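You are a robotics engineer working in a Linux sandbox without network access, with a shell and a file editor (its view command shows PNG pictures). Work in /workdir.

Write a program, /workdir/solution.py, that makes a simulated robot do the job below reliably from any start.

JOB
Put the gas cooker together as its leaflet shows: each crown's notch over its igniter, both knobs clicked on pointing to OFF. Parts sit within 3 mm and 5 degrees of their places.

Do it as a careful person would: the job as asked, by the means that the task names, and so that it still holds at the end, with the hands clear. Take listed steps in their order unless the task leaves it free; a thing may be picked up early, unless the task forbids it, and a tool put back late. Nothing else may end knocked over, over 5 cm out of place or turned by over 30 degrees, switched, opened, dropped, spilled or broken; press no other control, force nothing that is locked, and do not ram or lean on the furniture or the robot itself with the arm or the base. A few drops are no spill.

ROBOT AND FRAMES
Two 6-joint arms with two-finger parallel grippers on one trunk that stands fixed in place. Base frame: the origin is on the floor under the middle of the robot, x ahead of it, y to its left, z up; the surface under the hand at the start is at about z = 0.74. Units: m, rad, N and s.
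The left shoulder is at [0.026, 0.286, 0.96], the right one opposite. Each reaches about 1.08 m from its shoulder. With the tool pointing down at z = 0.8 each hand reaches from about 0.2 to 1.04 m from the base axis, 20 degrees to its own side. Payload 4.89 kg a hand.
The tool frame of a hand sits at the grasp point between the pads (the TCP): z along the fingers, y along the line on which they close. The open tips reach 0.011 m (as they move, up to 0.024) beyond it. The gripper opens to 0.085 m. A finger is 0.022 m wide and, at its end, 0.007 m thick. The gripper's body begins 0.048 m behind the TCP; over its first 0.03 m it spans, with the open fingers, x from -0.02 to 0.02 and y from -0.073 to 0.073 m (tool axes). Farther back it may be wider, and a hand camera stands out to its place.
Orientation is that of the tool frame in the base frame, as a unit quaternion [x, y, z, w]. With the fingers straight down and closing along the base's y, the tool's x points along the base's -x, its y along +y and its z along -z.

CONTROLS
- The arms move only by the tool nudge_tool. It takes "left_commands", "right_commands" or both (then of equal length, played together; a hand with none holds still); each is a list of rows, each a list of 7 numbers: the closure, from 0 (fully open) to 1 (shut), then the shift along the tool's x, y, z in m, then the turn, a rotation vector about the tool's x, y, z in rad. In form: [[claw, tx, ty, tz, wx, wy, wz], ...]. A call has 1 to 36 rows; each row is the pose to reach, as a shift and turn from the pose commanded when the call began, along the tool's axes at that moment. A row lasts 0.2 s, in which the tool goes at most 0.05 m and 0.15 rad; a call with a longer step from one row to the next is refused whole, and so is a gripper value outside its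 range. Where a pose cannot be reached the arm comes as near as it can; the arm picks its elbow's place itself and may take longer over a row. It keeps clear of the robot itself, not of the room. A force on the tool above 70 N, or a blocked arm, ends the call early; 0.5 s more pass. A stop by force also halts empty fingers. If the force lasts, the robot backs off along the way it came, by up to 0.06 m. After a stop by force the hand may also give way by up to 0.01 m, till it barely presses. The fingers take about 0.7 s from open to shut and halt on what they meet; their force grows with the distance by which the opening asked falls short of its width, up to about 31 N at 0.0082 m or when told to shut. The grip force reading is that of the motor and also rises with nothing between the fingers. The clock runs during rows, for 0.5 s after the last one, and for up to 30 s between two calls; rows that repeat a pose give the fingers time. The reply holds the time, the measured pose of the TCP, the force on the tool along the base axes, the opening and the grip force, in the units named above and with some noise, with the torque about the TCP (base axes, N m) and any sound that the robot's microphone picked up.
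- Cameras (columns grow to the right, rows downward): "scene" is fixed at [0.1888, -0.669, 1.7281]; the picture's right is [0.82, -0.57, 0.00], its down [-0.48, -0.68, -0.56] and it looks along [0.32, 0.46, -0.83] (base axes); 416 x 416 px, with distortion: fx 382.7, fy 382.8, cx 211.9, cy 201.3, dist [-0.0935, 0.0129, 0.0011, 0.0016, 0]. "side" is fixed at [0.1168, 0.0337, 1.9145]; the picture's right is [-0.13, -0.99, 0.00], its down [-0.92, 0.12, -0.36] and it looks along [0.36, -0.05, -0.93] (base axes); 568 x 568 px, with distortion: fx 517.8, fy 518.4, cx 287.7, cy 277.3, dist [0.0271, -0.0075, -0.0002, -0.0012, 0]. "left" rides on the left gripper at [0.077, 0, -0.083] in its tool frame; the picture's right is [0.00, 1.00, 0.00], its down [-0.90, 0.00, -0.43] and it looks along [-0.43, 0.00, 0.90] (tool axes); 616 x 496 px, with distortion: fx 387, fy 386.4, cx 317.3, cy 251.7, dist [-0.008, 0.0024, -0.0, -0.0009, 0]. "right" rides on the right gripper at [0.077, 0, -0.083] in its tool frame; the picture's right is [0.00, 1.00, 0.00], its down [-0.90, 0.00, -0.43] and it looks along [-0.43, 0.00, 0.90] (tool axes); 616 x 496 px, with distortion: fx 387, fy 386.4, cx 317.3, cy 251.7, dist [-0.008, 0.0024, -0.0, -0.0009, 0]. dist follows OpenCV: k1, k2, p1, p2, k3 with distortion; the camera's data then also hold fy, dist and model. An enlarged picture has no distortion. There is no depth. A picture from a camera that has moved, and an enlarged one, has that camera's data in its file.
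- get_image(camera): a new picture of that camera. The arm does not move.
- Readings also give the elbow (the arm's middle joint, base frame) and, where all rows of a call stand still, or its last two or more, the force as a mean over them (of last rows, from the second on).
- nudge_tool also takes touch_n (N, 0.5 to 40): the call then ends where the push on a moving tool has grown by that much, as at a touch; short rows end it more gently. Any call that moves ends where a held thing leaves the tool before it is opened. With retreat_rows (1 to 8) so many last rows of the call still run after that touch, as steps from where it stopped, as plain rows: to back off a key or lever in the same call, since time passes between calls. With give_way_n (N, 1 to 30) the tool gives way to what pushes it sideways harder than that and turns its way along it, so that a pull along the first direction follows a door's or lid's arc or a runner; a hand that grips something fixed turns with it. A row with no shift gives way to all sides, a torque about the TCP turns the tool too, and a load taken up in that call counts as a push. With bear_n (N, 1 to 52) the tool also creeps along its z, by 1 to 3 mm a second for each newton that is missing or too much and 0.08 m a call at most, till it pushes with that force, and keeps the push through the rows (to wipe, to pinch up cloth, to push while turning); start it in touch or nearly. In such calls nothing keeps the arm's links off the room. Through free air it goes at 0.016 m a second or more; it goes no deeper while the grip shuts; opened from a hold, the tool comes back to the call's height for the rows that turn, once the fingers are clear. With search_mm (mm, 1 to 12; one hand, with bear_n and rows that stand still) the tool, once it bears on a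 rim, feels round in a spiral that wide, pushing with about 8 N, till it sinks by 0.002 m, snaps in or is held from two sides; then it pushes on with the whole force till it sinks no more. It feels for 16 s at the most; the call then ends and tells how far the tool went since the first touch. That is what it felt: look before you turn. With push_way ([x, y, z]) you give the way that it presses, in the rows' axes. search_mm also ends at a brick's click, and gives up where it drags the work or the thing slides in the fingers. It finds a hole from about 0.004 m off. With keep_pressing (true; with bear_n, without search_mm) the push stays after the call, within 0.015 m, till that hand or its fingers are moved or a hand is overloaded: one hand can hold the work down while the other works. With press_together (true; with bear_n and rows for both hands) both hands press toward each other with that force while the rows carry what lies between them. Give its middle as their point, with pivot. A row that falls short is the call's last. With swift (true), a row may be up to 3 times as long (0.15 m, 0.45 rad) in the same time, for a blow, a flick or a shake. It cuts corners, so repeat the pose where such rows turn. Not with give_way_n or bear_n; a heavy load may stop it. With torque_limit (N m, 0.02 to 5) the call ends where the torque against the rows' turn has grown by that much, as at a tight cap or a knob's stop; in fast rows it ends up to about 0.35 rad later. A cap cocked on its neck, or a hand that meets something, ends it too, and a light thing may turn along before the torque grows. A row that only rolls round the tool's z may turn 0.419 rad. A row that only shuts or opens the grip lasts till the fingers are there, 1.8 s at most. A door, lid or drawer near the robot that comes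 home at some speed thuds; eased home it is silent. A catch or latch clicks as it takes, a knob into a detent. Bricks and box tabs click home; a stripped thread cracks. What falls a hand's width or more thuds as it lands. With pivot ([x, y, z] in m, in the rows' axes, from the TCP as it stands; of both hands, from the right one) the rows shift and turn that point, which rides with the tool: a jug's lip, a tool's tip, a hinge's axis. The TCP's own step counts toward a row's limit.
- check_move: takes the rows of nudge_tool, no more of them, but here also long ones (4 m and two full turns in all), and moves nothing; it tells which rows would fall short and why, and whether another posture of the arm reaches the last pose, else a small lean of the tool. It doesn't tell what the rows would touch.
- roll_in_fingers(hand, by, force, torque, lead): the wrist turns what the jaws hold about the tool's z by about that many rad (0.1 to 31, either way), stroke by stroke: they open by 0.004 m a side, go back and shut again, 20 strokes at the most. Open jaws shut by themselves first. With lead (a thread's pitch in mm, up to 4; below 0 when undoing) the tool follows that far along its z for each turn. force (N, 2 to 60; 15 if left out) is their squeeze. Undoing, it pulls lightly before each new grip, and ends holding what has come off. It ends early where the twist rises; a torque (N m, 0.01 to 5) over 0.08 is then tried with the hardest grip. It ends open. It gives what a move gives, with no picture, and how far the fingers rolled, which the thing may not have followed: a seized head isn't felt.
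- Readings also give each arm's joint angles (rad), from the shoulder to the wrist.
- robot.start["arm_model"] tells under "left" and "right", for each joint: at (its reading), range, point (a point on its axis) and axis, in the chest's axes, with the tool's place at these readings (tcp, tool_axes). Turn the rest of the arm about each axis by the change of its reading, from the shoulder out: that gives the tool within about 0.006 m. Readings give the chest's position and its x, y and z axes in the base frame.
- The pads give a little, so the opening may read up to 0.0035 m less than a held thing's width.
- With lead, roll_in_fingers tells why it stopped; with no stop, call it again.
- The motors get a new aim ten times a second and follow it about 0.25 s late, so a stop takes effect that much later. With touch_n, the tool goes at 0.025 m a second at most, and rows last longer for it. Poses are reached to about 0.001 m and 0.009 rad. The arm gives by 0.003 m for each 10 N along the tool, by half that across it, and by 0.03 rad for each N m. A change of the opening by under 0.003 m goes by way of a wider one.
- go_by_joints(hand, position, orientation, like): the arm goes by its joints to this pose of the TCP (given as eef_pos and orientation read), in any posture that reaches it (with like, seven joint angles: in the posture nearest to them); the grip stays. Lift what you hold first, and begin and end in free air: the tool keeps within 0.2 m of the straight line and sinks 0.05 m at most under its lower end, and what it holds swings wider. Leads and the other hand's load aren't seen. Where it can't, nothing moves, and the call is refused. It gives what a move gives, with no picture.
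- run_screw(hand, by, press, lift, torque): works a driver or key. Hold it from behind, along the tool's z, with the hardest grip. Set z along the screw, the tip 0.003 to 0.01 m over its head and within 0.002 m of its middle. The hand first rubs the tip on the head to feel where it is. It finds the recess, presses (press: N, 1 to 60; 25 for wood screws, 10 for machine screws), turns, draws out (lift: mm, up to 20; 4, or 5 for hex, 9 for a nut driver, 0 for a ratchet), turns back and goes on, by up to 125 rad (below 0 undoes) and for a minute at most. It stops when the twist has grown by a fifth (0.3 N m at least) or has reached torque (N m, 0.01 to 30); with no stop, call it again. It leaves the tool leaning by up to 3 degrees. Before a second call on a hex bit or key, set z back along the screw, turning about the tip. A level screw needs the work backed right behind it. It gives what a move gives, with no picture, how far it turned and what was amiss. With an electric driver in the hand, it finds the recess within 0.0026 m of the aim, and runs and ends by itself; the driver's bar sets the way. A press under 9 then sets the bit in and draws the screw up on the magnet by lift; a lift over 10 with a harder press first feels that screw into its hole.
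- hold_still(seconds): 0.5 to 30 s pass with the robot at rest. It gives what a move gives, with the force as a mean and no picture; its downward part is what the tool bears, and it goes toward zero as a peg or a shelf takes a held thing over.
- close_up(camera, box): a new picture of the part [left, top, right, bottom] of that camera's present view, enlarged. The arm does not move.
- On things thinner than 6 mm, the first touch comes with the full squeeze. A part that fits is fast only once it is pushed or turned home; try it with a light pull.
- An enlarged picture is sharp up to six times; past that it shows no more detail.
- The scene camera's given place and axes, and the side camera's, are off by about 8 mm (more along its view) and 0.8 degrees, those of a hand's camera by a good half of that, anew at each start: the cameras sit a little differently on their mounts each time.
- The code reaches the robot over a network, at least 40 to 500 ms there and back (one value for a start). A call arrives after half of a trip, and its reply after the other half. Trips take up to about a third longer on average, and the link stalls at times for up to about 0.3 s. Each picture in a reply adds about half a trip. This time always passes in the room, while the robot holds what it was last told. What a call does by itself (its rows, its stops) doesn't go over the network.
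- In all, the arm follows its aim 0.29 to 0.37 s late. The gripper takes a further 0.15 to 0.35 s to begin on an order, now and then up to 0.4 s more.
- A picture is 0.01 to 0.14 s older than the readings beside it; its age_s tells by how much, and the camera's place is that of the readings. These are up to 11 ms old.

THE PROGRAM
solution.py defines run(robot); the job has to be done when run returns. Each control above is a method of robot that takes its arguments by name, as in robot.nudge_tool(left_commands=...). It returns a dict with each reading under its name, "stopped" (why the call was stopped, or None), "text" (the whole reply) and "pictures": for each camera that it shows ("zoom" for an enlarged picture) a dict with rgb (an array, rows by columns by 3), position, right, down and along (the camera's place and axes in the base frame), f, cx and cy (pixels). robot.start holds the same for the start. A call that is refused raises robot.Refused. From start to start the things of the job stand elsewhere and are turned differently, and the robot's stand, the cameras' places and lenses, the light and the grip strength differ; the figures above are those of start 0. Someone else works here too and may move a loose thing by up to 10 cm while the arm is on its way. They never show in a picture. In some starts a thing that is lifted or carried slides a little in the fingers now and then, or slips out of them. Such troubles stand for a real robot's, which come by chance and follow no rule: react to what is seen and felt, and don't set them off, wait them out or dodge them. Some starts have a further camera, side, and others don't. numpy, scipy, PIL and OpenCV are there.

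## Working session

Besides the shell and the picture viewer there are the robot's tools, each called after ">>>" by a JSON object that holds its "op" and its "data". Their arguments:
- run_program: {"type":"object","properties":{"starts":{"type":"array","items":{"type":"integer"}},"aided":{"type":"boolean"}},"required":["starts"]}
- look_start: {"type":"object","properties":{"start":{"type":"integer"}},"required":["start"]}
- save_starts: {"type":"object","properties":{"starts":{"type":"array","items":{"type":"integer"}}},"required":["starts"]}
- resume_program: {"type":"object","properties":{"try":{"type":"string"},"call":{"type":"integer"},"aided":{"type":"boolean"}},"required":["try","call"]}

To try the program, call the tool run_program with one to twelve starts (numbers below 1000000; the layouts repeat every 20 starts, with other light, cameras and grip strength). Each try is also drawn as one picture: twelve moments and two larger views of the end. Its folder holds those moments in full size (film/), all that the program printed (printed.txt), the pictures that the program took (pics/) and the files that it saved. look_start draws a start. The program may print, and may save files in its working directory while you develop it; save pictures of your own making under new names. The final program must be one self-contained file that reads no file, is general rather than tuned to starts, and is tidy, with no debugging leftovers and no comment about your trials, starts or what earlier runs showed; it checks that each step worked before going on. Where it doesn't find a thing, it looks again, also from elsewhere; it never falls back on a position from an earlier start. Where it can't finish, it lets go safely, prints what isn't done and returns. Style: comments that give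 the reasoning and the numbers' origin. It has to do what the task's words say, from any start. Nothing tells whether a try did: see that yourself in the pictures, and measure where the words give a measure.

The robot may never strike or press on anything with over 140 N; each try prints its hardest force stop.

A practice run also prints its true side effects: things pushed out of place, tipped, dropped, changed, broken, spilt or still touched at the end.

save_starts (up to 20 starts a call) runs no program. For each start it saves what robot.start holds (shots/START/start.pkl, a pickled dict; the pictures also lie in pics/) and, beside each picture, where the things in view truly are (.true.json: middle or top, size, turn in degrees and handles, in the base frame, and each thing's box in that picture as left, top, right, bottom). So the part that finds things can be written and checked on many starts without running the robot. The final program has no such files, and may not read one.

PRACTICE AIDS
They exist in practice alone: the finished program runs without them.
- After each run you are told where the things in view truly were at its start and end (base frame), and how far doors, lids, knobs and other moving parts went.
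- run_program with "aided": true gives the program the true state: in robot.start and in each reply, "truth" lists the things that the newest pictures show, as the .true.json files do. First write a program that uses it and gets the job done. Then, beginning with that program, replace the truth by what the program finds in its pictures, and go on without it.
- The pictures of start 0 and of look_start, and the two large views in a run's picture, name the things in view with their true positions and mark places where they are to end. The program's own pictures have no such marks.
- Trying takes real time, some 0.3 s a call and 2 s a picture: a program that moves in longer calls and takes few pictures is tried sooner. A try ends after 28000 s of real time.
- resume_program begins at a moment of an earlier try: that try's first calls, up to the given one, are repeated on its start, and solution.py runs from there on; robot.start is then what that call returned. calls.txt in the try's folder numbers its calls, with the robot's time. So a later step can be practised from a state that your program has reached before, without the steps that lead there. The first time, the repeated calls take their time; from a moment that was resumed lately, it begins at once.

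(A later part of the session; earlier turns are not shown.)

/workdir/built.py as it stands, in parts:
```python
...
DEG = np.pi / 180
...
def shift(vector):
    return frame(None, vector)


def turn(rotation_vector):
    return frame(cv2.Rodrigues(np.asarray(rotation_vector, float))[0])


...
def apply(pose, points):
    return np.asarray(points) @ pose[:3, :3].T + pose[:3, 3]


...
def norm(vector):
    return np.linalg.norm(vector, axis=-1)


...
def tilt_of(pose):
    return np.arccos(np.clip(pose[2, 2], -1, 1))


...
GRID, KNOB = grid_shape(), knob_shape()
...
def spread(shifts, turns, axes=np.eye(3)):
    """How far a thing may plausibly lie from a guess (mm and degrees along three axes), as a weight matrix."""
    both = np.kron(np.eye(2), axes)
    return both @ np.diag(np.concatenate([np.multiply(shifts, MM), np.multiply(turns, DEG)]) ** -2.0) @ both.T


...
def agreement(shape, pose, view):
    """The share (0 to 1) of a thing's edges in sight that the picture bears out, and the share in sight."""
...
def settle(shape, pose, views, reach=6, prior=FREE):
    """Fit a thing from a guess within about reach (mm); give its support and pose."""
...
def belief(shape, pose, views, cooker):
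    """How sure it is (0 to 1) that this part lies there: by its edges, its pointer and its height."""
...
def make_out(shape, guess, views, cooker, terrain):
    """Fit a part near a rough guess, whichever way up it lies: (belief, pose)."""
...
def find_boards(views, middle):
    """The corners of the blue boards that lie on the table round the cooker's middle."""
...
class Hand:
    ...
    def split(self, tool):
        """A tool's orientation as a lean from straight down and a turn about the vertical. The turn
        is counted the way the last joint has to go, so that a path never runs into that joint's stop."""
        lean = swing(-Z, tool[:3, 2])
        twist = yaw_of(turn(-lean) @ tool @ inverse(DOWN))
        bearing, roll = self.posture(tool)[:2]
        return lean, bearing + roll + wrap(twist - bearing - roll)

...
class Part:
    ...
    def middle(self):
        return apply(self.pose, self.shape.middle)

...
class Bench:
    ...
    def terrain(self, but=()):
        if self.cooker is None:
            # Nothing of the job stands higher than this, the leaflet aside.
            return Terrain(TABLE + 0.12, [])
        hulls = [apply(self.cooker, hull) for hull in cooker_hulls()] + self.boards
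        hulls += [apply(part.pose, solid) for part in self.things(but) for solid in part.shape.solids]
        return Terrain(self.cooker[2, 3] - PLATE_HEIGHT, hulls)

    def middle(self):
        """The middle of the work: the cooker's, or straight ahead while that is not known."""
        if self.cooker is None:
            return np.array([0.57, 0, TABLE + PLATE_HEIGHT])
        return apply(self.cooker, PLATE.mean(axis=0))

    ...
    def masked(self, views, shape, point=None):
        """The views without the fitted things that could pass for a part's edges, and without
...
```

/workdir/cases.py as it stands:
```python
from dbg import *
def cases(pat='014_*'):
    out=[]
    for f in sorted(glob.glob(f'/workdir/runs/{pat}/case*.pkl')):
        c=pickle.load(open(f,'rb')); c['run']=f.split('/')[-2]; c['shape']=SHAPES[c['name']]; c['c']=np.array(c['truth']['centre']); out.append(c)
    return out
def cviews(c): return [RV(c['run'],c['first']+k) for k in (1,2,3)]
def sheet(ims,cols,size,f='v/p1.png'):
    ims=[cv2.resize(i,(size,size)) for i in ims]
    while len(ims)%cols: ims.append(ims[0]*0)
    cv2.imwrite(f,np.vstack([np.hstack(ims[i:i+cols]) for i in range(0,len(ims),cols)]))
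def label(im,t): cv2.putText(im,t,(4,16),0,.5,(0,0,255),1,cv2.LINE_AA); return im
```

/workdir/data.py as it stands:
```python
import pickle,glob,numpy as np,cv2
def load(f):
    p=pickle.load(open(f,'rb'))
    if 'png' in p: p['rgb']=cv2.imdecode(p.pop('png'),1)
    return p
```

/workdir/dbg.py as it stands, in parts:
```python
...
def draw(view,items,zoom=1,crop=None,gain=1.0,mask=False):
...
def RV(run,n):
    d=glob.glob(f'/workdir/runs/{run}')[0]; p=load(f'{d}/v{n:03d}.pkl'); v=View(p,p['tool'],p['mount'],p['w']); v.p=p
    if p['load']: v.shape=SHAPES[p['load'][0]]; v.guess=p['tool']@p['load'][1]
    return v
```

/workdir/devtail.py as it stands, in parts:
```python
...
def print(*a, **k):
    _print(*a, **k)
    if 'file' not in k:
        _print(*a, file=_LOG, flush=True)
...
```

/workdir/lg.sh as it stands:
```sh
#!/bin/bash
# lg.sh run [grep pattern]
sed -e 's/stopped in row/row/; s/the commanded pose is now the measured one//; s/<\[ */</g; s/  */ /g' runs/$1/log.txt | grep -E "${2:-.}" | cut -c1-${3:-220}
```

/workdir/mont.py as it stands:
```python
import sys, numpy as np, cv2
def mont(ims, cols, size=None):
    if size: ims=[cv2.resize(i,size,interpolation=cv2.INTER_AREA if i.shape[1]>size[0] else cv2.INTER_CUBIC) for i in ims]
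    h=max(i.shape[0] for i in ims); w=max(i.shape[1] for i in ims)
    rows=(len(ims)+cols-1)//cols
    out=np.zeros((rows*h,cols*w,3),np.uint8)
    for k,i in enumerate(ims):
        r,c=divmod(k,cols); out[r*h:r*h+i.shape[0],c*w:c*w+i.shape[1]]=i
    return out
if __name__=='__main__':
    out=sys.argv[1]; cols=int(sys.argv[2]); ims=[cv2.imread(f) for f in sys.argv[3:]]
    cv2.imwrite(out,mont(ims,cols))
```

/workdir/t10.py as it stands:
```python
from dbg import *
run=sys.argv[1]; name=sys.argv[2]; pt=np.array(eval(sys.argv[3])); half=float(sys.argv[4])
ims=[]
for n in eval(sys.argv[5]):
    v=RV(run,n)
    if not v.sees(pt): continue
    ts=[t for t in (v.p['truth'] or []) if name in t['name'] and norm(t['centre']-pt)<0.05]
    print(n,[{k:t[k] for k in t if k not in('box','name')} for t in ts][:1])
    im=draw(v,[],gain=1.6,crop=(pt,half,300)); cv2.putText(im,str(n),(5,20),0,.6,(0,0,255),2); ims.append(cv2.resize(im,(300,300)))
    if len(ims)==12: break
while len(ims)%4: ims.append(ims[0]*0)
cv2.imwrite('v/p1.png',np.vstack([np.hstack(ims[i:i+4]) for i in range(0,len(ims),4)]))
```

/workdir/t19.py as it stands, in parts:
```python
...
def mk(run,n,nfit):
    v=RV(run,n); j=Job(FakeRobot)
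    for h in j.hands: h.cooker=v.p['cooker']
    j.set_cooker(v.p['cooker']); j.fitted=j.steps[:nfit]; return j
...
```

```bash
cd /workdir && ./lg.sh 019_start120 . 190 | awk '/UPSET knob flip/,/RESULT knob flip/' | head -40; cat t14.py | head -40; (python3 t14.py > v/t14_new.txt 2>&1 &)
```

```text
 [362 p110] UPSET knob flip [0.457, 0.538, 0.754] 138 
 [368 p113] made out knob 0.135 <250.6 0.6 782.1] tilt 109.3 yaw 160.1> | vs truth [-247.3 -125.4 12.6] tilt 109.3/84 yaw -36.9
 [368 p113] mark knob 0.251 <252.7 7.6 744.3] tilt 0.0 yaw 0.0> 
 [368 p113] made out knob 0.13 <236.6 -30. 761.2] tilt 101.9 yaw 44.6> | vs truth [-272.5 -161.6 -6.6] tilt 101.9/84 yaw -152.4
 [368 p113] mark knob 0 None 
 [368 p113] made out knob 0.147 <200.2 -3.3 770.3] tilt 108.7 yaw 144.9> | vs truth [-297.7 -129.3 0.9] tilt 108.7/84 yaw -52.1
 [368 p113] mark knob 0 None 
 [374 p116] made out knob 0.202 <509.2 177.2 784.5] tilt 137.0 yaw 176.9> | vs truth [20.4 39.9 9.4] tilt 137.0/84 yaw -20.1
 [374 p116] mark knob 0.473 <494.4 150.9 744.3] tilt 0.0 yaw 0.0> 
 [378 p118] made out knob 0.252 <529.2 23.6 803.1] tilt 8.1 yaw 5.3> | vs truth [ 29.5 -116.2 51.7] tilt 8.1/84 yaw 168.3
 [378 p118] mark knob 0 None 
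 [382 p120] made out knob 0.169 <518.8 183.5 789.7] tilt 162.4 yaw -80.9> | vs truth [21.5 48.6 11.6] tilt 162.4/84 yaw 82.1
 [382 p120] mark knob 0 None 
 [386 p122] made out knob 0.265 <527.2 22.2 805.5] tilt 0.0 yaw -6.4> | vs truth [ 29.2 -116.8 54.2] tilt 0.0/84 yaw 156.6
 [386 p122] mark knob 0 None 
 [390 p124] made out knob 0.214 <509.2 177.3 783.9] tilt 134.6 yaw 29.2> | vs truth [20.8 40.1 9.2] tilt 134.6/84 yaw -167.8
 [390 p124] mark knob 0.459 <495.3 150.2 744.3] tilt 0.0 yaw 0.0> 
 [390 p124] made out knob 0.371 <501.3 144.8 742.7] tilt 21.1 yaw -163.4> | vs truth [-0.4 9.2 -9.4] tilt 21.1/84 yaw -0.4
 [390 p124] mark knob 0.459 <495.3 150.2 744.3] tilt 0.0 yaw 0.0> 
 [394 p126] made out knob 0.2 <521. -150.9 827.4] tilt 125.2 yaw 32.2> | vs truth [ 33.1 -294.7 54.4] tilt 125.2/84 yaw -164.8
 [394 p126] mark knob 0 None 
 [415 p136] survey knob 0.38@464,536 0.38@526,22 0.36@575,-345 0.36@575,-357 
 [422 p139] made out knob 0.216 <508.4 176.6 784.7] tilt 130.5 yaw 136.0> | vs truth [20.5 40.2 10.8] tilt 130.5/84 yaw -61.0
 [422 p139] mark knob 0.456 <494.5 150.6 744.3] tilt 0.0 yaw 0.0> 
 [424 p140] made out knob 0.228 <529.1 21.5 805.4] tilt 7.3 yaw 3.3> | vs truth [ 29.4 -117.9 54. ] tilt 7.3/84 yaw 166.3
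 [424 p140] mark knob 0 None 
 [428 p142] made out knob 0.361 <502.9 152.6 744.5] tilt 16.2 yaw -165.5> | vs truth [ 1.1 13. -7.3] tilt 16.2/84 yaw -2.5
 [428 p142] mark knob 0.47 <495.4 152.3 744.3] tilt 0.0 yaw 0.0> 
 [432 p144] made out knob 0.239 <523.7 -149.7 831. ] tilt 157.9 yaw -57.2> | vs truth [ 27.6 -293.5 53.3] tilt 157.9/84 yaw 105.8
 [432 p144] mark knob 0 None 
 [437 p146] made out knob 0.228 <585.3 -330.3 789.4] tilt 127.4 yaw 137.3> | vs truth [ 93.4 -478.4 16. ] tilt 127.4/84 yaw -59.7
 [437 p146] mark knob 0.505 <600.7 -331. 744.2] tilt 0.0 yaw 0.0> 
 [441 p148] made out knob 0.194 <498.6 -334.7 788.1] tilt 149.0 yaw 156.7> | vs truth [ 0.5 -480.7 11.3] tilt 149.0/84 yaw -40.3
 [441 p148] mark knob 0 None 
 [445 p150] made out knob 0.233 <593.7 -337.6 792.4] tilt 155.3 yaw -21.5> | vs truth [ 90.1 -477.5 14.9] tilt 155.3/84 yaw 141.5
 [445 p150] mark knob 0.504 <598.9 -329.7 744.2] tilt 0.0 yaw 0.0> 
 [449 p152] made out knob 0.194 <498.7 -334.8 787.3] tilt 154.1 yaw 96.5> | vs truth [ 0.6 -479.8 10. ] tilt 154.1/84 yaw -100.5
 [449 p152] mark knob 0 None 
 [473 p163] survey knob 0.39@459,536 0.38@554,-270 0.38@525,22 0.37@592,-324 
 [479 p166] made out knob 0.2 <498.5 -334.8 787.2] tilt 153.9 yaw 103.1> | vs truth [ 0.6 -479.9 9.8] tilt 153.9/84 yaw -93.9
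from cases import *
def things(c):
    ck=c['cooker']; return [(SHAPES[n],ck@p) for n,p in c['fitted']]+[(COOKER,ck)]
def terr(c):
    ck=c['cooker']; return Terrain(ck[2,3]-PLATE_HEIGHT,[apply(ck,h) for h in cooker_hulls()]+[apply(p,h) for s,p in things(c) for h in s.solids])
def masked(c,v,low=False):
    return v.without([apply(p,h) for s,p in things(c) if s.cue==c['shape'].cue for h in s.hulls]+([apply(c['cooker'],PLATE)] if low else []))
if __name__=='__main__':
  rng=np.random.default_rng(1); ims=[]
  for k,c in enumerate(cases()):
    if k==16 or (len(sys.argv)>1 and str(k) not in sys.argv[1:]): continue
    s=c['shape']; vs=[masked(c,v) for v in cviews(c)[:2]]; t0=time.time()
    cs=candidates(s,vs[:1],c['cooker'],c['c']+[*rng.normal(0,.02,2),0],0.15)
    d=[norm((apply(p,s.middle)-c['c'])[:2]) for _,p in cs]
    out=f"{k} {s.name} {c['truth']['tilt']} cands "+' '.join('%.2f/%.0f'%(b,e*1000) for (b,_),e in zip(cs[:4],d))
    if cs:
        j=int(np.argmin(d[:4])); t1=time.time()
        m,p=make_out(s,cs[j][1],vs,c['cooker'],terr(c)); e=norm(apply(p,s.middle)-c['c'])*1000
        out+=' | %.2f err %.1f tilt %.0f t %.1f %.1f %s'%(m,e,tilt_of(p)/DEG,t1-t0,time.time()-t1,'BAD' if e>3.5 or abs(tilt_of(p)/DEG-c['truth']['tilt'])>7 else '')
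        ims.append(label(draw(vs[1],[(s,p)],gain=1.6,crop=(c['c'],max(s.width*.75,.035),200)),f"{k} {c['truth']['tilt']} {m:.2f}"))
    print(out,flush=True)
  sheet(ims,7,200)
```

```bash
cd /workdir && ./lg.sh 019_start120 . 190 | awk '/UPSET knob gap/,/UPSET knob flip/' | cut -c1-150 | grep -E 'UPSET|set down|grip |RESULT'; python3 t10.py 019_start120 knob "[0.457,0.538,0.754]" 0.06 "range(110,200)"; cat > t25.py <<'E'
from dbg import *
ims=[]
for n in [110,111,112,113]:
    v=RV('019_start120',n); print(n, v.eye, [(t['name'],t['centre'],t['tilt']) for t in v.p['truth'] if 'knob' in t['name']])
E
python3 t25.py
```

```text
 [255 p77] UPSET knob gap [0.498, 0.139, 0.765] 84 
 [267 p83] grip knob left 0.232 False <391.8 202. 747.1] tilt 2.8 yaw 71.2> <391.1 200. 789.1] tilt 177.2 yaw -108.8> 
 [275 p84] set down knob <404.3 180. 749.3] tilt 0.4 yaw -20.0> <402.9 180.4 793.7] tilt 179.6 yaw 160.0> TOUCH 
RESULT knob gap p78 [84, 0]
 [292 p89] UPSET small cap gap [0.43, 0.162, 0.756] 180 
 [296 p91] grip small cap left 4.28 False <429.7 161.1 764.3] tilt 177.7 yaw -0.1> <432. 167.9 772.1] tilt 136.9 yaw 68.8> 
 [303 p92] set down small cap <494.3 259.5 766.8] tilt 67.9 yaw 92.6> <503.3 261.1 771.1] tilt 112.9 yaw -169.7> TOUCH 
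RESULT small cap gap p90 [180, 0]
 [336 p105] grip knob left 2.57 False <321.3 292.5 740.1] tilt 0.0 yaw 137.5> <325. 293.7 765.8] tilt 165.0 yaw -162.5> 
 [343 p106] set down knob <403.9 219.5 747.9] tilt 0.2 yaw 100.1> <408.4 217.8 775.3] tilt 164.8 yaw 160.1> TOUCH 
 [362 p110] UPSET knob flip [0.457, 0.538, 0.754] 138 
110 [{'centre': [0.457, 0.538, 0.754], 'size': [0.036, 0.036, 0.028], 'yaw': -161.0, 'tilt': 138, 'foot_top_z': [0.731, 0.776]}]
130 [{'centre': [0.457, 0.538, 0.754], 'size': [0.036, 0.036, 0.028], 'yaw': -161.0, 'tilt': 138, 'foot_top_z': [0.731, 0.776]}]
156 [{'centre': [0.457, 0.538, 0.754], 'size': [0.036, 0.036, 0.028], 'yaw': -161.0, 'tilt': 138, 'foot_top_z': [0.731, 0.776]}]
180 [{'centre': [0.457, 0.538, 0.754], 'size': [0.036, 0.036, 0.028], 'yaw': -161.0, 'tilt': 138, 'foot_top_z': [0.731, 0.776]}]
181 [{'centre': [0.457, 0.538, 0.754], 'size': [0.036, 0.036, 0.028], 'yaw': -161.0, 'tilt': 138, 'foot_top_z': [0.731, 0.776]}]
110 [0.4558 0.3278 1.0716] [('gas knob', [0.498, 0.139, 0.765], 84), ('gas knob', [0.457, 0.538, 0.754], 138)]
111 [0.4519 0.3276 1.0151] [('gas knob', [0.498, 0.139, 0.765], 84), ('gas knob', [0.457, 0.538, 0.754], 138)]
112 [ 0.2804 -0.0138  1.0015] [('gas knob', [0.498, 0.139, 0.765], 84), ('gas knob', [0.457, 0.538, 0.754], 138)]
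113 [0.2205 0.0649 0.9693] [('gas knob', [0.498, 0.139, 0.765], 84), ('gas knob', [0.457, 0.538, 0.754], 138)]
```

View /workdir/v/p1.png

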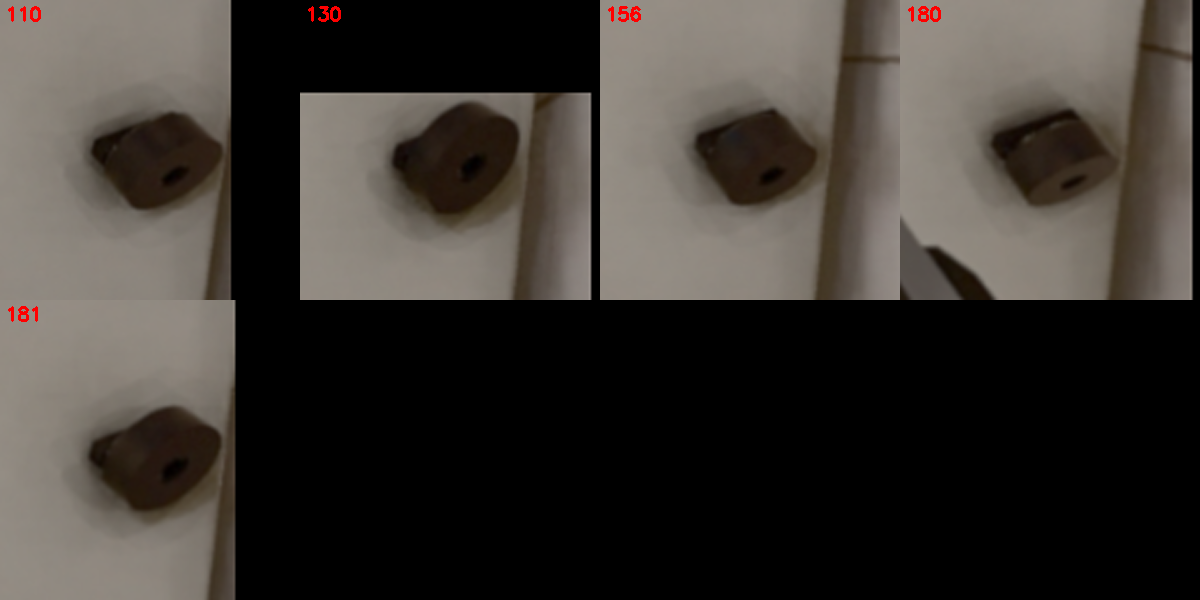

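```bash
cd /workdir && python3 t10.py 019_start120 knob "[0.498,0.139,0.765]" 0.06 "[77,78,79,80,81,115,116,119,120,123,124,128]" | cut -c1-60 | head -3; ./lg.sh 019_start120 . 190 | awk '/UPSET knob gap/,/RESULT knob gap/' | cut -c1-170 | head
```

```text
77 [{'centre': [0.498, 0.139, 0.765], 'size': [0.036, 0.036,
78 [{'centre': [0.498, 0.139, 0.765], 'size': [0.036, 0.036,
79 [{'centre': [0.498, 0.139, 0.765], 'size': [0.036, 0.036,
 [255 p77] UPSET knob gap [0.498, 0.139, 0.765] 84 
 [261 p80] made out knob 0.288 <527.8 21.1 818.7] tilt 171.4 yaw 113.3> | vs truth [ 31.4 -116.6 40.1] tilt 171.4/84 yaw -84.7
 [261 p80] mark knob 0 None 
 [263 p81] made out knob 0.2 <508.5 176.5 784.6] tilt 132.1 yaw 150.1> | vs truth [20.4 40. 10.4] tilt 132.1/84 yaw -47.9
 [263 p81] mark knob 0 None 
 [267 p83] made out knob 0.765 <391.8 202. 747.1] tilt 2.8 yaw 71.2> | vs truth [-0.4 0.3 -1.1] tilt 2.8/0 yaw 1.2
 [267 p83] grip knob left 0.232 False <391.8 202. 747.1] tilt 2.8 yaw 71.2> <391.1 200. 789.1] tilt 177.2 yaw -108.8> 
 [269 p84] closer knob 0.766 1 <392.1 201.2 746.5] tilt 1.4 yaw 69.9> 
 [271 p84] down [ 1.4 -0.8 -1.3] 0.34 TOUCH [-0.7, 0.7, 0.7] 
 [272 p84] gripped 0.0101 0.01 [ 1.2 -0.9 -2.4] 
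```

View /workdir/v/p1.png

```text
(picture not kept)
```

```bash
cd /workdir && cat src/c_view.py
```

```text
# ---------------------------------------------------------------------------
# Pictures, and fitting shapes to their edges
# ---------------------------------------------------------------------------

def lightness(rgb):
    """Low only on black things: the blue boards count as light even in shadow."""
    return rgb.max(axis=-1) + 1.5 * np.maximum(rgb[..., 2] - rgb[..., 0], 0)


def brassiness(rgb):
    """About 0.5 on brass, under 0.25 on the cream plate and the table."""
    return np.maximum(np.minimum(rgb[..., 0], rgb[..., 1]) - rgb[..., 2], 0) / (rgb.max(axis=-1) + 12)


# How well the colours just inside and outside an edge suit each type of edge; 1 is certain.
CUES = {'dark': lambda inner, outer: np.log((lightness(outer) + 8) / (lightness(inner) + 8)) / 0.6,
        'brass': lambda inner, outer: (brassiness(inner) - np.maximum(brassiness(outer), 0.1)) / 0.2,
        'hub': lambda inner, outer: (brassiness(outer) - np.maximum(brassiness(inner), 0.1)) / 0.2,
        'any': lambda inner, outer: norm(outer - inner) / (norm(outer + inner) / 2 + 40) / 0.25}


class View:
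    """A hand camera's picture, freed of distortion, with the place it was taken from."""

    def __init__(self, picture, tool, mount, opening):
        self.tool, self.nominal = tool, tool @ CAMERA_ON_TOOL
        self.focal = np.array([picture['f'], picture.get('fy', picture['f'])])
        self.centre = np.array([picture['cx'], picture['cy']])
        self.opening = opening
        rgb = np.asarray(picture['rgb'], np.float32)
        self.size = np.array(rgb.shape[1::-1])
        if 'dist' in picture:
            lens = np.diag([*self.focal, 1.0])
            lens[:2, 2] = self.centre
            maps = cv2.initUndistortRectifyMap(lens, np.asarray(picture['dist'], float), None, lens,
                                               rgb.shape[1::-1], cv2.CV_32FC1)
            rgb = cv2.remap(rgb, *maps, cv2.INTER_LINEAR, borderMode=cv2.BORDER_REPLICATE)
        self.rgb = cv2.GaussianBlur(rgb, (0, 0), 0.6)
        self.features = {}
        self.set_mount(mount)

    def set_mount(self, mount):
        """Take in how the camera truly sits (a pose in its stated frame), and mask the fingers."""
        self.pose = self.nominal @ mount
        self.eye = self.pose[:3, 3]
        self.hidden = np.zeros(self.size[::-1], np.uint8)
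        self.cover(self.hidden, [apply(self.tool, piece) for piece in gripper_hulls(self.opening)])
        self.hidden = cv2.dilate(self.hidden, np.ones((7, 7), np.uint8))
        self.hidden[:3] = self.hidden[-3:] = self.hidden[:, :3] = self.hidden[:, -3:] = 1
        self.blocked = self.hidden

    def without(self, hulls):
        """The same picture, in which no edge or feature counts where these things show."""
        mask = np.zeros_like(self.hidden)
        self.cover(mask, hulls)
        view = copy.copy(self)
        view.blocked = self.hidden | cv2.dilate(mask, np.ones((5, 5), np.uint8))
        return view

    def cover(self, mask, hulls):
        for hull in hulls:
            outline = cv2.convexHull(np.clip(self.project(hull), -2000, 2000).astype(np.float32))
            cv2.fillConvexPoly(mask, np.round(outline * 16).astype(np.int32), 1, shift=4)

    def local(self, points, pose=None):
        pose = self.pose if pose is None else pose
        return (np.asarray(points) - pose[:3, 3]) @ pose[:3, :3]

    def project(self, points, pose=None):
        local = self.local(points, pose)
        return local[..., :2] / np.maximum(local[..., 2:], 0.01) * self.focal + self.centre

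    def scale(self, point):
        """Pixels to the metre at a point."""
        return self.focal[0] / max(self.local(point)[2], 0.01)

    def ray(self, pixels):
        flat = (np.asarray(pixels) - self.centre) / self.focal
        return np.concatenate([flat, np.ones_like(flat[..., :1])], axis=-1) @ self.pose[:3, :3].T

    def on_level(self, pixels, z):
        ray = self.ray(pixels)
        return self.eye + ray * (z - self.eye[2]) / np.minimum(ray[..., 2:], -0.05)

    def lookup(self, mask, pixels):
        at = np.clip(np.round(pixels).astype(int), 0, self.size - 1)
        return mask[at[..., 1], at[..., 0]]

    def sees(self, points):
        return self.lookup(self.hidden, self.project(points)) == 0

    def sample(self, pixels):
        pixels = np.asarray(pixels, np.float32)
        grid = pixels.reshape(-1, pixels.shape[-2], 2)
        colours = cv2.remap(self.rgb, grid, None, cv2.INTER_LINEAR, borderMode=cv2.BORDER_REPLICATE)
        return colours.reshape(*pixels.shape[:-1], 3)

    def colours(self, points):
        return self.sample(self.project(points))

    def feature(self, name):
        """A map, from 0 to 1, of dark patches, dark wires, brass or edges."""
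        if name not in self.features:
            if name == 'brass':
                level = (brassiness(self.rgb) - 0.25) / 0.15
            elif name == 'edge':
                soft = np.log(cv2.GaussianBlur(self.rgb, (0, 0), 0.8) + 30)
                level = norm(np.hypot(*np.gradient(soft, axis=(0, 1)))) / 0.06 - 0.3
            else:
                # Dark against its surroundings: closing wipes out what is narrower than a cap, or a wire.
                # A patch has to be narrow both ways, which the strip of shade along the cooker is not.
                span = int((0.075 if name == 'dark' else 0.012) * self.focal[0] / max(self.eye[2] - TABLE - 0.05, 0.1)) | 1
                windows = [(span, 1), (1, span)] if name == 'dark' else [(span, span)]
                light = lightness(self.rgb) + 8
                around = np.min([cv2.morphologyEx(light, cv2.MORPH_CLOSE, np.ones(window, np.uint8)) for window in windows], axis=0)
                level = np.log(around / light) / 0.6 - 0.3
            self.features[name] = np.clip(level, 0, 1).astype(np.float32)
        return self.features[name]

    def edge_field(self, name, blur):
        """The edges round a feature, smeared by blur (pixels), as the cosine and sine of twice their normal's angle."""
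        down, right = np.gradient(np.log(cv2.GaussianBlur(self.rgb, (0, 0), 1.0) + 30), axis=(0, 1))
        field = np.dstack([(right ** 2 - down ** 2).sum(axis=2), (2 * right * down).sum(axis=2)])
        weight = self.feature('edge') * cv2.dilate(self.feature(name), np.ones((5, 5), np.uint8)) * (self.blocked == 0)
        # An edge is about 3 px wide, so this leaves a lone one at about 1 whatever the blur.
        return cv2.GaussianBlur(field * (weight / (norm(field) + 1e-9))[..., None], (0, 0), blur) * max(blur * 2.5 / 3, 1)


def outline_of(view, points, spacing):
    """Evenly spaced points on the outline of a convex piece, and the outward normals in the picture."""
    pixels = view.project(points)
    order = cv2.convexHull(pixels.astype(np.float32), returnPoints=False).ravel()
    order = np.append(order, order[0])
    steps = np.diff(pixels[order], axis=0)
    lengths = norm(steps) + 1e-9
    ends = np.cumsum(lengths)
    along = np.linspace(0, ends[-1], int(np.clip(ends[-1] / spacing, 12, 200)), endpoint=False)
    edge = np.searchsorted(ends, along, side='right')
    left = ((ends[edge] - along) / lengths[edge])[:, None]
    normals = steps[edge, ::-1] * [1, -1] / lengths[edge, None]
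    return left * points[order[edge]] + (1 - left) * points[order[edge + 1]], normals


def contours(shape, pose, view):
    """The edges a thing would show: a list of (cue, points, normals), and the share of them in sight."""
    hulls = [apply(pose, hull) for hull in shape.hulls]
    covered = np.zeros_like(view.hidden)
    if len(hulls) > 1:
        view.cover(covered, hulls)
    points, normals = map(np.vstack, zip(*(outline_of(view, hull, 4.0) for hull in hulls)))
    free = view.lookup(covered, view.project(points) + 2.5 * normals) == 0
    edges = [(shape.cue, points[free], normals[free])]
    eye = apply(inverse(pose), view.eye)
    for points, tangents, side, cue in shape.marks:
        z = points[0, 2]
        if side * (eye[2] - z) < 0.2 * norm(eye):
            continue
        if cue == 'brass':
            # Where a wall of the notch shows 3 px wide or more, the brass ends at its foot, till the other wall hides that.
            facing = np.cross(tangents[0], Z) @ eye / (norm(tangents[0]) * norm(eye))
            if facing > 0.2:
                continue
            points = points - np.clip(facing * CROWN_RING * view.scale(pose[:3, 3]) - 2.5, 0, 1) * side * CROWN_RING * Z
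        if shape.kind == 'pan' and 0 < z < shape.height:
            # The floor shows only where the line of sight passes inside the rim.
            at_rim = points + (eye - points) * (shape.height - z) / (eye[2] - z)
            inside = norm(at_rim[:, :2]) < shape.width / 2 - 4 * MM
            points, tangents = points[inside], tangents[inside]
        along = view.project(apply(pose, points + 0.01 * tangents)) - view.project(apply(pose, points))
        edges.append((cue, apply(pose, points), -side * along[:, ::-1] * [1, -1] / (norm(along)[:, None] + 1e-12)))
    shown = []
    for cue, points, normals in edges:
        keep = view.lookup(view.blocked, view.project(points)) == 0
        if keep.any():
            shown.append((cue, points[keep], normals[keep]))
    return shown, sum(len(e[1]) for e in shown) / max(sum(len(e[1]) for e in edges), 1)


def match_edges(view, cue, points, normals, reach):
    """Look along each normal for the best edge within reach (pixels); give its offset and quality."""
    steps = np.arange(-np.ceil(reach) - 2, np.ceil(reach) + 2.1, 0.5)
    profile = view.sample(view.project(points)[:, None] + steps[None, :, None] * normals[:, None])
    # Blur mixes light, not picture values: undo the gamma, or dark things come out too small.
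    light = (profile / 255) ** 2
    slope = norm(light[:, 2:] - light[:, :-2])
    before, peak, after = slope[:, 2:-4], slope[:, 3:-3], slope[:, 4:-2]
    quality = np.clip(CUES[cue](profile[:, :-8], profile[:, 8:]), 0, None)
    # A true edge holds much of the contrast in its steepest pixel; a soft shadow or grain does not.
    quality *= (peak >= before) & (peak > after) & (peak > 0.22 * norm(light[:, 8:] - light[:, :-8]))
    steps = steps[4:-4]
    merit = np.tanh(0.7 * quality) * np.sqrt(norm(profile[:, 5:-3] - profile[:, 3:-5])) / (1 + (steps / reach) ** 2)
    best = np.arange(len(points)), merit.argmax(axis=1)
    bend = np.minimum(before[best] - 2 * peak[best] + after[best], -1e-9)
    return steps[best[1]] + 0.25 * np.clip((before[best] - after[best]) / bend, -1, 1), np.minimum(quality[best], 1)


def gather(shape, pose, view, reach):
    """All edge matches of a thing in a view: points, normals, offsets, qualities; and the share in sight."""
    edges, share = contours(shape, pose, view)
    if not edges:
        return None, 0.0
    reach = np.clip(reach * view.scale(pose[:3, 3]), 1.5, 40)
    rows = [(points, normals, *match_edges(view, cue, points, normals, reach)) for cue, points, normals in edges]
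    return [np.concatenate(column) for column in zip(*rows)], share


def spread(shifts, turns, axes=np.eye(3)):
    """How far a thing may plausibly lie from a guess (mm and degrees along three axes), as a weight matrix."""
    both = np.kron(np.eye(2), axes)
    return both @ np.diag(np.concatenate([np.multiply(shifts, MM), np.multiply(turns, DEG)]) ** -2.0) @ both.T


FIXED = 1e-3
FREE = spread((50, 50, 50), (60, 60, 60))
LEVEL = spread((50, 50, 50), (FIXED, FIXED, 60))
FLAT = spread((50, 50, FIXED), (FIXED, FIXED, 60))
NEAR = spread((4, 4, 4), (6, 6, 12))
SIDEWAYS = spread((1000, 1000, 1), (FIXED, FIXED, FIXED))


def fit(shape, pose, views, reaches, prior=FREE):
    """Move a thing till its edges lie on the pictures' edges.

    reaches: how far (mm) to look for edges in each round.
    prior: the spread of the given pose.
    """
    moved = np.zeros(6)
    for reach in reaches:
        centre = apply(pose, shape.middle)
        rows, offsets, qualities, widths = [], [], [], []
        for view in views:
            found, _ = gather(shape, pose, view, reach * MM)
            if found is None:
                continue
            points, normals, offset, quality = found
            local = view.local(points)
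            across = normals * view.focal / local[:, 2:]
            pull = np.column_stack([across, -(across * local[:, :2]).sum(axis=1) / local[:, 2]]) @ view.pose[:3, :3].T
            rows.append(np.hstack([pull, np.cross(points - centre, pull)]))
            offsets.append(offset)
            qualities.append(quality)
            widths.append(np.full(len(offset), max(0.3 * reach * MM * view.scale(centre), 0.5)))
        if not rows:
            break
        rows, offsets, qualities, widths = map(np.concatenate, (rows, offsets, qualities, widths))
        # A round thing's turn about its own axis cannot be seen, so it is held still.
        damping = np.zeros((6, 6))
        damping[3:, 3:] = np.outer(pose[:3, 2], pose[:3, 2]) * (0 if shape.period else 1e8)
        damping += np.diag([1e3] * 3 + [3.0] * 3)
        step = np.zeros(6)
        for slack in (3, 1.5, 1, 1):
            weights = qualities / (1 + ((offsets - rows @ step) / (slack * widths)) ** 2) ** 2 / (4 * widths ** 2)
            weighted = rows.T * weights
            step = np.linalg.solve(weighted @ rows + prior + damping, weighted @ offsets - prior @ moved)
        pose = shift(step[:3]) @ turned(pose, step[3:], centre)
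        moved += step
    return pose


def agreement(shape, pose, view):
    """The share (0 to 1) of a thing's edges in sight that the picture bears out, and the share in sight."""
    found, share = gather(shape, pose, view, 0.8 * MM)
    if found is None:
        return 0.0, 0.0
    slack = max(0.4 * MM * view.scale(pose[:3, 3]), 1.0)
    return float(np.mean(found[3] * np.exp(-0.5 * (found[2] / slack) ** 2))), share
```

```bash
cd /workdir && cat cases.py; cat t22.py | head -30; sleep 100; diff <(cut -d'|' -f2 v/t14_base.txt | cut -c1-28) <(cut -d'|' -f2 v/t14_new.txt | cut -c1-28) | head -5; grep -c . v/t14_new.txt; grep BAD v/t14_base.txt v/t14_new.txt
```

```text
from dbg import *
def cases(pat='014_*'):
    out=[]
    for f in sorted(glob.glob(f'/workdir/runs/{pat}/case*.pkl')):
        c=pickle.load(open(f,'rb')); c['run']=f.split('/')[-2]; c['shape']=SHAPES[c['name']]; c['c']=np.array(c['truth']['centre']); out.append(c)
    return out
def cviews(c): return [RV(c['run'],c['first']+k) for k in (1,2,3)]
def sheet(ims,cols,size,f='v/p1.png'):
    ims=[cv2.resize(i,(size,size)) for i in ims]
    while len(ims)%cols: ims.append(ims[0]*0)
    cv2.imwrite(f,np.vstack([np.hstack(ims[i:i+cols]) for i in range(0,len(ims),cols)]))
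def label(im,t): cv2.putText(im,t,(4,16),0,.5,(0,0,255),1,cv2.LINE_AA); return im
from t19 import *
for run,ns,name,c,nfit in (('016_start100',(79,80),'knob',[0.395,0.137,0.765],8),('016_start104',(53,54),'small cap',[0.586,0.131,0.752],5)):
    s=SHAPES[name]; j=mk(run,ns[0],nfit); c=np.array(c)
    vs=[RV(run,n) for n in range(16)]; j.boards=find_boards(vs,j.middle())
    vs=j.masked([RV(run,n) for n in ns],s,c); sc,p=clear_mark(s,c,vs,j.cooker); print(sc,p[:3,3]-c)
    h=j.hand_for(c); T=j.terrain(); pose=shift([*p[:2,3],T.table-.01]); t0=time.time()
    for cost,g in picking_costs(h,pose,groping_grips(s),T,[])[:3]:
        t=pose@g.tool; print(round(cost,1),apply(t,Z*finger_reach(g.width))-c,t[:3,2],t[:3,1])
    print(time.time()-t0,[(round(a,1),np.round(b*1000).tolist()) for a,b in j.free_spots(h,s,c,T)[:4]])
1c1
<  0.83 err 0.2 tilt 180 t 0.1
---
>  0.83 err 0.2 tilt 180 t 0.2
3,5c3,5
32
v/t14_base.txt:27 small drip pan 15 cands 0.45/3 0.23/81 | 0.69 err 1.1 tilt 7 t 0.2 0.2 BAD
v/t14_base.txt:29 small cap 8 cands 0.69/1 | 0.67 err 1.4 tilt 0 t 0.3 0.1 BAD
v/t14_new.txt:4 knob 25 cands 0.35/92 0.34/46 | 0.20 err 49.7 tilt 14 t 0.3 4.5 BAD
v/t14_new.txt:27 small drip pan 15 cands 0.45/3 0.23/81 | 0.69 err 1.1 tilt 7 t 0.2 0.1 BAD
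v/t14_new.txt:29 small cap 8 cands 0.69/1 | 0.67 err 1.4 tilt 0 t 0.2 0.1 BAD
```

```bash
cd /workdir && paste -d'\n' v/t14_base.txt v/t14_new.txt | grep -E 'knob|cap' | cut -c1-110; cat t19.py | head -24
```

```text
2 small cap 24 cands 0.59/2 0.28/75 0.28/46 | 0.74 err 3.0 tilt 24 t 0.2 0.1 
2 small cap 24 cands 0.59/2 | 0.74 err 3.0 tilt 24 t 0.1 0.1 
4 knob 25 cands 0.61/1 0.33/92 0.32/46 | 0.69 err 0.4 tilt 24 t 0.6 0.6 
4 knob 25 cands 0.35/92 0.34/46 | 0.20 err 49.7 tilt 14 t 0.3 4.5 BAD
5 knob 0 cands 0.77/1 | 0.84 err 2.7 tilt 0 t 0.1 0.1 
5 knob 0 cands 0.78/1 | 0.84 err 2.7 tilt 0 t 0.1 0.1 
6 large cap 90 cands 0.42/83 0.33/7 | 0.77 err 0.6 tilt 87 t 0.5 7.9 
6 large cap 90 cands 0.31/7 0.29/95 | 0.77 err 0.6 tilt 87 t 0.3 1.6 
7 small cap 25 cands 0.52/3 0.37/104 0.32/112 | 0.69 err 0.9 tilt 24 t 0.3 0.3 
7 small cap 25 cands 0.62/0 0.37/103 | 0.66 err 0.9 tilt 25 t 0.1 1.1 
10 knob 163 cands 0.34/5 0.31/126 0.31/69 0.31/88 | 0.72 err 0.3 tilt 163 t 0.7 8.4 
10 knob 163 cands 0.34/5 0.30/82 0.30/66 0.30/107 | 0.72 err 0.3 tilt 163 t 0.6 4.1 
11 large cap 19 cands 0.56/2 0.31/146 | 0.72 err 0.7 tilt 18 t 0.7 0.1 
11 large cap 19 cands 0.55/2 0.31/148 | 0.71 err 0.7 tilt 18 t 0.4 0.1 
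12 small cap 46 cands 0.54/3 0.31/19 | 0.58 err 0.4 tilt 45 t 0.4 8.4 
12 small cap 46 cands 0.54/3 0.30/17 0.28/11 | 0.57 err 0.4 tilt 45 t 0.4 1.9 
15 knob 138 cands 0.38/9 0.31/114 | 0.51 err 0.9 tilt 139 t 0.4 8.0 
15 knob 138 cands 0.40/9 | 0.52 err 0.8 tilt 138 t 0.2 3.3 
18 large cap 0 cands 0.64/0 0.30/98 | 0.75 err 0.7 tilt 0 t 0.2 0.1 
18 large cap 0 cands 0.64/0 0.30/91 | 0.75 err 0.7 tilt 0 t 0.2 0.1 
21 knob 0 cands 0.83/1 0.34/125 0.34/90 0.34/101 | 0.87 err 1.2 tilt 0 t 0.8 0.1 
21 knob 0 cands 0.83/1 0.35/90 0.35/101 | 0.87 err 1.2 tilt 0 t 0.3 0.1 
22 knob 0 cands 0.76/1 0.74/70 0.37/144 | 0.82 err 0.8 tilt 0 t 0.4 0.1 
22 knob 0 cands 0.76/1 0.74/70 0.35/141 0.32/135 | 0.82 err 0.8 tilt 0 t 0.3 0.1 
23 large cap 180 cands 0.68/1 0.32/109 | 0.72 err 0.7 tilt 178 t 0.2 0.2 
23 large cap 180 cands 0.69/1 | 0.72 err 0.7 tilt 178 t 0.1 0.1 
26 knob 0 cands 0.48/3 0.33/102 0.33/122 0.33/59 | 0.66 err 0.5 tilt 0 t 0.9 0.1 
26 knob 0 cands 0.58/2 0.35/74 | 0.66 err 0.5 tilt 0 t 0.2 0.1 
28 large cap 180 cands 0.87/0 | 0.85 err 0.8 tilt 178 t 0.1 0.1 
28 large cap 180 cands 0.87/0 | 0.85 err 0.8 tilt 178 t 0.1 0.1 
29 small cap 8 cands 0.69/1 | 0.67 err 1.4 tilt 0 t 0.3 0.1 BAD
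29 small cap 8 cands 0.69/1 | 0.67 err 1.4 tilt 0 t 0.2 0.1 BAD
31 knob 90 cands 0.37/3 0.31/127 0.29/110 | 0.78 err 0.8 tilt 90 t 0.6 8.4 
31 knob 90 cands 0.38/3 | 0.78 err 0.8 tilt 90 t 0.2 4.1 
32 knob 138 cands 0.37/101 0.36/110 0.35/2 0.30/22 | 0.50 err 0.6 tilt 137 t 0.6 11.7 
32 knob 138 cands 0.38/1 0.37/101 0.36/110 | 0.48 err 0.6 tilt 138 t 0.5 3.5 
from t16 import *
def mk(run,n,nfit):
    v=RV(run,n); j=Job(FakeRobot)
    for h in j.hands: h.cooker=v.p['cooker']
    j.set_cooker(v.p['cooker']); j.fitted=j.steps[:nfit]; return j
if __name__=='__main__':
  ims=[]
  for run,ns,name,c,nfit,g in (('016_start100',(79,80),'knob',[0.395,0.137,0.765],8,turn(X*-79*DEG)@turn(Z*205*DEG)),('016_start104',(53,54),'small cap',[0.586,0.131,0.752],5,turn(X*(13+180)*DEG)),('016_start104',(93,94),'small cap',[0.586,0.131,0.752],5,turn(X*(13+180)*DEG))):
    s=SHAPES[name]; j=mk(run,ns[0],nfit); vs=j.masked([RV(run,n) for n in ns],s,np.array(c)); g=shift(c)@g@shift(-s.middle)
    best=max((settle(s,g@turn(Z*a*DEG),vs,4) for a in (range(0,360,30) if s is KNOB else [0])),key=lambda t:t[0]); p=best[1]
    print(name,best[0],belief(s,p,vs,j.cooker),[agreement(s,p,v) for v in vs],apply(p,s.middle)-c,tilt_of(p)/DEG)
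    ims+=[draw(v,[(s,p)],gain=1.8,crop=(np.array(c),.04,300)) for v in vs]
    for share in (1,.5,.35):
        f=[v.edge_field(s.feature,share*4*MM*v.scale(c)) for v in vs]
        print('  skel true',skeleton_fit(s,p[None,:3,:3],apply(p,s.middle)[None],vs,f))
    rs=tumble(s,np.array(c),vs,j.terrain())
    print('  tumble',[(int(norm(apply(r,s.middle)-c)*1000),int(tilt_of(r)/DEG),round(float(skeleton_fit(s,r[None,:3,:3],apply(r,s.middle)[None],vs,f)[0]),2)) for r in rs])
    for v,ff in zip(vs,f):
        v=copy.copy(v); v.rgb=np.repeat(np.clip(norm(ff),0,1)[...,None]*255,3,2); ims.append(draw(v,[],crop=(np.array(c),.04,300)))
  sheet(ims,4,300)
```

```bash
cd /workdir && cat > t26.py <<'E'
import re,glob,numpy as np,collections
rows=[]
for f in sorted(glob.glob('runs/01[5-9]_*/log.txt')+glob.glob('runs/02*/log.txt')):
    for l in open(f):
        m=re.search(r'p(\d+)\] made out (.*?) ([\d.e-]+) <\[(.*?)\].*vs truth \[(.*?)\] tilt ([\d.]+)/(\d+)',l)
        if m:
            d=np.array(m[5].split(),float); rows.append((f.split('/')[1],int(m[1]),m[2],float(m[3]),np.linalg.norm(d),float(m[6]),int(m[7]),np.array(m[4].split(),float)-d))
print(len(rows))
for kind in ('knob','cap','crown','pan','grid'):
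    r=[x for x in rows if kind in x[2]]
    good=[x[3] for x in r if x[4]<5 and abs(x[5]-x[6])<15]; odd=[x[3] for x in r if x[4]<5 and abs(x[5]-x[6])<15 and x[6]>20]; far=[x[3] for x in r if x[4]>40]
    print(kind,len(r),'good',len(good),np.percentile(good,[0,5,50]).round(2),'odd',len(odd),np.percentile(odd,[0,20,50]).round(2) if odd else '', 'far',len(far),np.percentile(far,[50,90,100]).round(2) if far else '')
    seen=set()
    for x in r:
        if x[4]<40 and (x[3]<0.5 or x[4]>5 or abs(x[5]-x[6])>15):
            key=(x[0],tuple(np.round(x[7]/30)))
            if key in seen: continue
            seen.add(key); print('   ',x[0],x[1],x[2],x[3],'err %.0f'%x[4],x[5],x[6])
E
python3 t26.py
```

```text
741
knob 206 good 54 [0.32 0.54 0.82] odd 9 [0.32 0.47 0.57] far 131 [0.25 0.33 0.44]
    016_start100 80 knob 0.391 err 6 10.2 79
    016_start100 131 knob 0.255 err 40 107.8 79
    016_start100 141 knob 0.353 err 8 18.8 79
    016_start100 173 knob 0.281 err 11 140.0 79
    016_start101 89 knob 0.342 err 5 44.0 90
    016_start101 95 knob 0.496 err 0 87.5 90
    016_start101 109 knob 0.224 err 2 33.7 0
    019_start120 124 knob 0.371 err 13 21.1 84
    019_start124 92 knob 0.324 err 4 27.1 89
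    019_start129 82 knob 0.388 err 6 122.9 90
    019_start132 30 knob 0.355 err 7 132.4 90
    019_start132 44 knob 0.438 err 3 81.4 90
cap 110 good 66 [0.56 0.63 0.8 ] odd 18 [0.56 0.63 0.64] far 31 [0.26 0.37 0.4 ]
    016_start104 54 small cap 0.271 err 20 0.0 167
    016_start104 124 small cap 0.263 err 14 130.2 167
    020_start129 39 small cap 0.535 err 6 6.6 7
    020_start129 42 small cap 0.528 err 9 0.0 5
    020_start129 50 small cap 0.573 err 8 0.0 0
crown 51 good 51 [0.72 0.78 0.84] odd 10 [0.72 0.79 0.83] far 0 
pan 271 good 114 [0.35 0.56 0.78] odd 48 [0.35 0.57 0.61] far 155 [0.3  0.41 0.58]
    019_start129 134 large drip pan 0.323 err 20 3.8 21
    020_start129 37 small drip pan 0.465 err 3 173.8 179
    021_start127 58 large drip pan 0.251 err 12 17.4 171
    022_start124 46 small drip pan 0.347 err 4 124.0 120
grid 103 good 97 [0.57 0.72 0.8 ] odd 53 [0.57 0.74 0.77] far 5 [0.17 0.2  0.22]
    016_start102 192 grid 0.0724 err 12 85.9 81
```

```bash
cd /workdir && cat > t27.py <<'E'
from t19 import *
import built
K=[('016_start100',80,8),('016_start100',141,8),('016_start101',89,8),('016_start101',95,8),('019_start120',124,0),('019_start120',142,0),('019_start124',92,0),('019_start124',79,0),('019_start129',82,0),('019_start132',30,0),('019_start132',44,0)]
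def kcase(run,n,nfit):
    j=mk(run,n,nfit); vs=[RV(run,n-1),RV(run,n)]; j.boards=find_boards([RV(run,k) for k in range(16)],j.middle())
    ts=[t for t in vs[0].p['truth'] if 'knob' in t['name']]; t=max(ts,key=lambda t:(t['tilt']>20)-abs(t['tilt']-90)/100); c=np.array(t['centre'])
    return j,j.masked(vs,KNOB,c),t,c
if __name__=='__main__':
  ims=[];out={}
  for run,n,nfit in K:
    j,vs,t,c=kcase(run,n,nfit)
    gs=[shift(c)@turn(Z*a*DEG)@turn(X*t['tilt']*DEG)@turn(Z*b*DEG)@shift(-KNOB.middle) for a in range(0,360,20) for b in range(0,180,30)]
    tr=sorted([settle(KNOB,g,vs,3,spread((2,2,2),(10,10,10))) for g in gs],key=lambda x:-x[0])
    m,p=tr[0]; out[run,n]=p
    m2,p2=make_out(KNOB,shift(c-KNOB.middle),vs,j.cooker,j.terrain())
    print(run,n,t['tilt'],'oracle %.2f'%m,'belief %.2f'%belief(KNOB,p,vs,j.cooker),np.round([agreement(KNOB,p,v) for v in vs],2).tolist(),'err %.1f'%(norm(apply(p,KNOB.middle)-c)*1000),'%.0f'%(tilt_of(p)/DEG),'| make_out %.2f err %.1f %.0f'%(m2,norm(apply(p2,KNOB.middle)-c)*1000,tilt_of(p2)/DEG),flush=True)
    ims+=[label(draw(v,[(KNOB,p)],gain=1.6,crop=(c,.035,220)),f'{run[-3:]} {n}') for v in vs]
  pickle.dump(out,open('v/oracle.pkl','wb')); sheet(ims,6,220)
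E
python3 t27.py
```

```text
016_start100 80 79 oracle 0.49 belief 0.44 [[0.48, 0.88], [0.49, 1.0]] err 1.0 80 | make_out 0.40 err 5.2 14
016_start100 141 79 oracle 0.51 belief 0.46 [[0.49, 1.0], [0.53, 1.0]] err 0.8 82 | make_out 0.31 err 3.5 54
016_start101 89 90 oracle 0.71 belief 0.63 [[0.74, 0.21], [0.7, 1.0]] err 0.7 90 | make_out 0.43 err 3.9 37
016_start101 95 90 oracle 0.68 belief 0.61 [[0.69, 0.22], [0.68, 1.0]] err 0.6 89 | make_out 0.36 err 5.1 36
019_start120 124 84 oracle 0.31 belief 0.28 [[0.28, 1.0], [0.34, 1.0]] err 0.3 80 | make_out 0.21 err 46.4 132
019_start120 142 84 oracle 0.40 belief 0.36 [[0.35, 1.0], [0.47, 0.75]] err 1.3 83 | make_out 0.18 err 48.3 153
019_start124 92 89 oracle 0.68 belief 0.62 [[0.65, 1.0], [0.72, 1.0]] err 0.8 89 | make_out 0.31 err 7.7 156
019_start124 79 77 oracle 0.74 belief 0.66 [[0.75, 1.0], [0.73, 1.0]] err 0.6 76 | make_out 0.61 err 0.7 76
019_start129 82 90 oracle 0.78 belief 0.70 [[0.84, 1.0], [0.73, 1.0]] err 0.4 92 | make_out 0.56 err 1.1 83
019_start132 30 90 oracle 0.80 belief 0.72 [[0.85, 1.0], [0.75, 1.0]] err 0.3 92 | make_out 0.35 err 7.4 132
019_start132 44 90 oracle 0.00 belief 0.00 [[0.0, 0.0], [0.0, 0.0]] err 0.0 90 | make_out 0.00 err 0.0 0
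```

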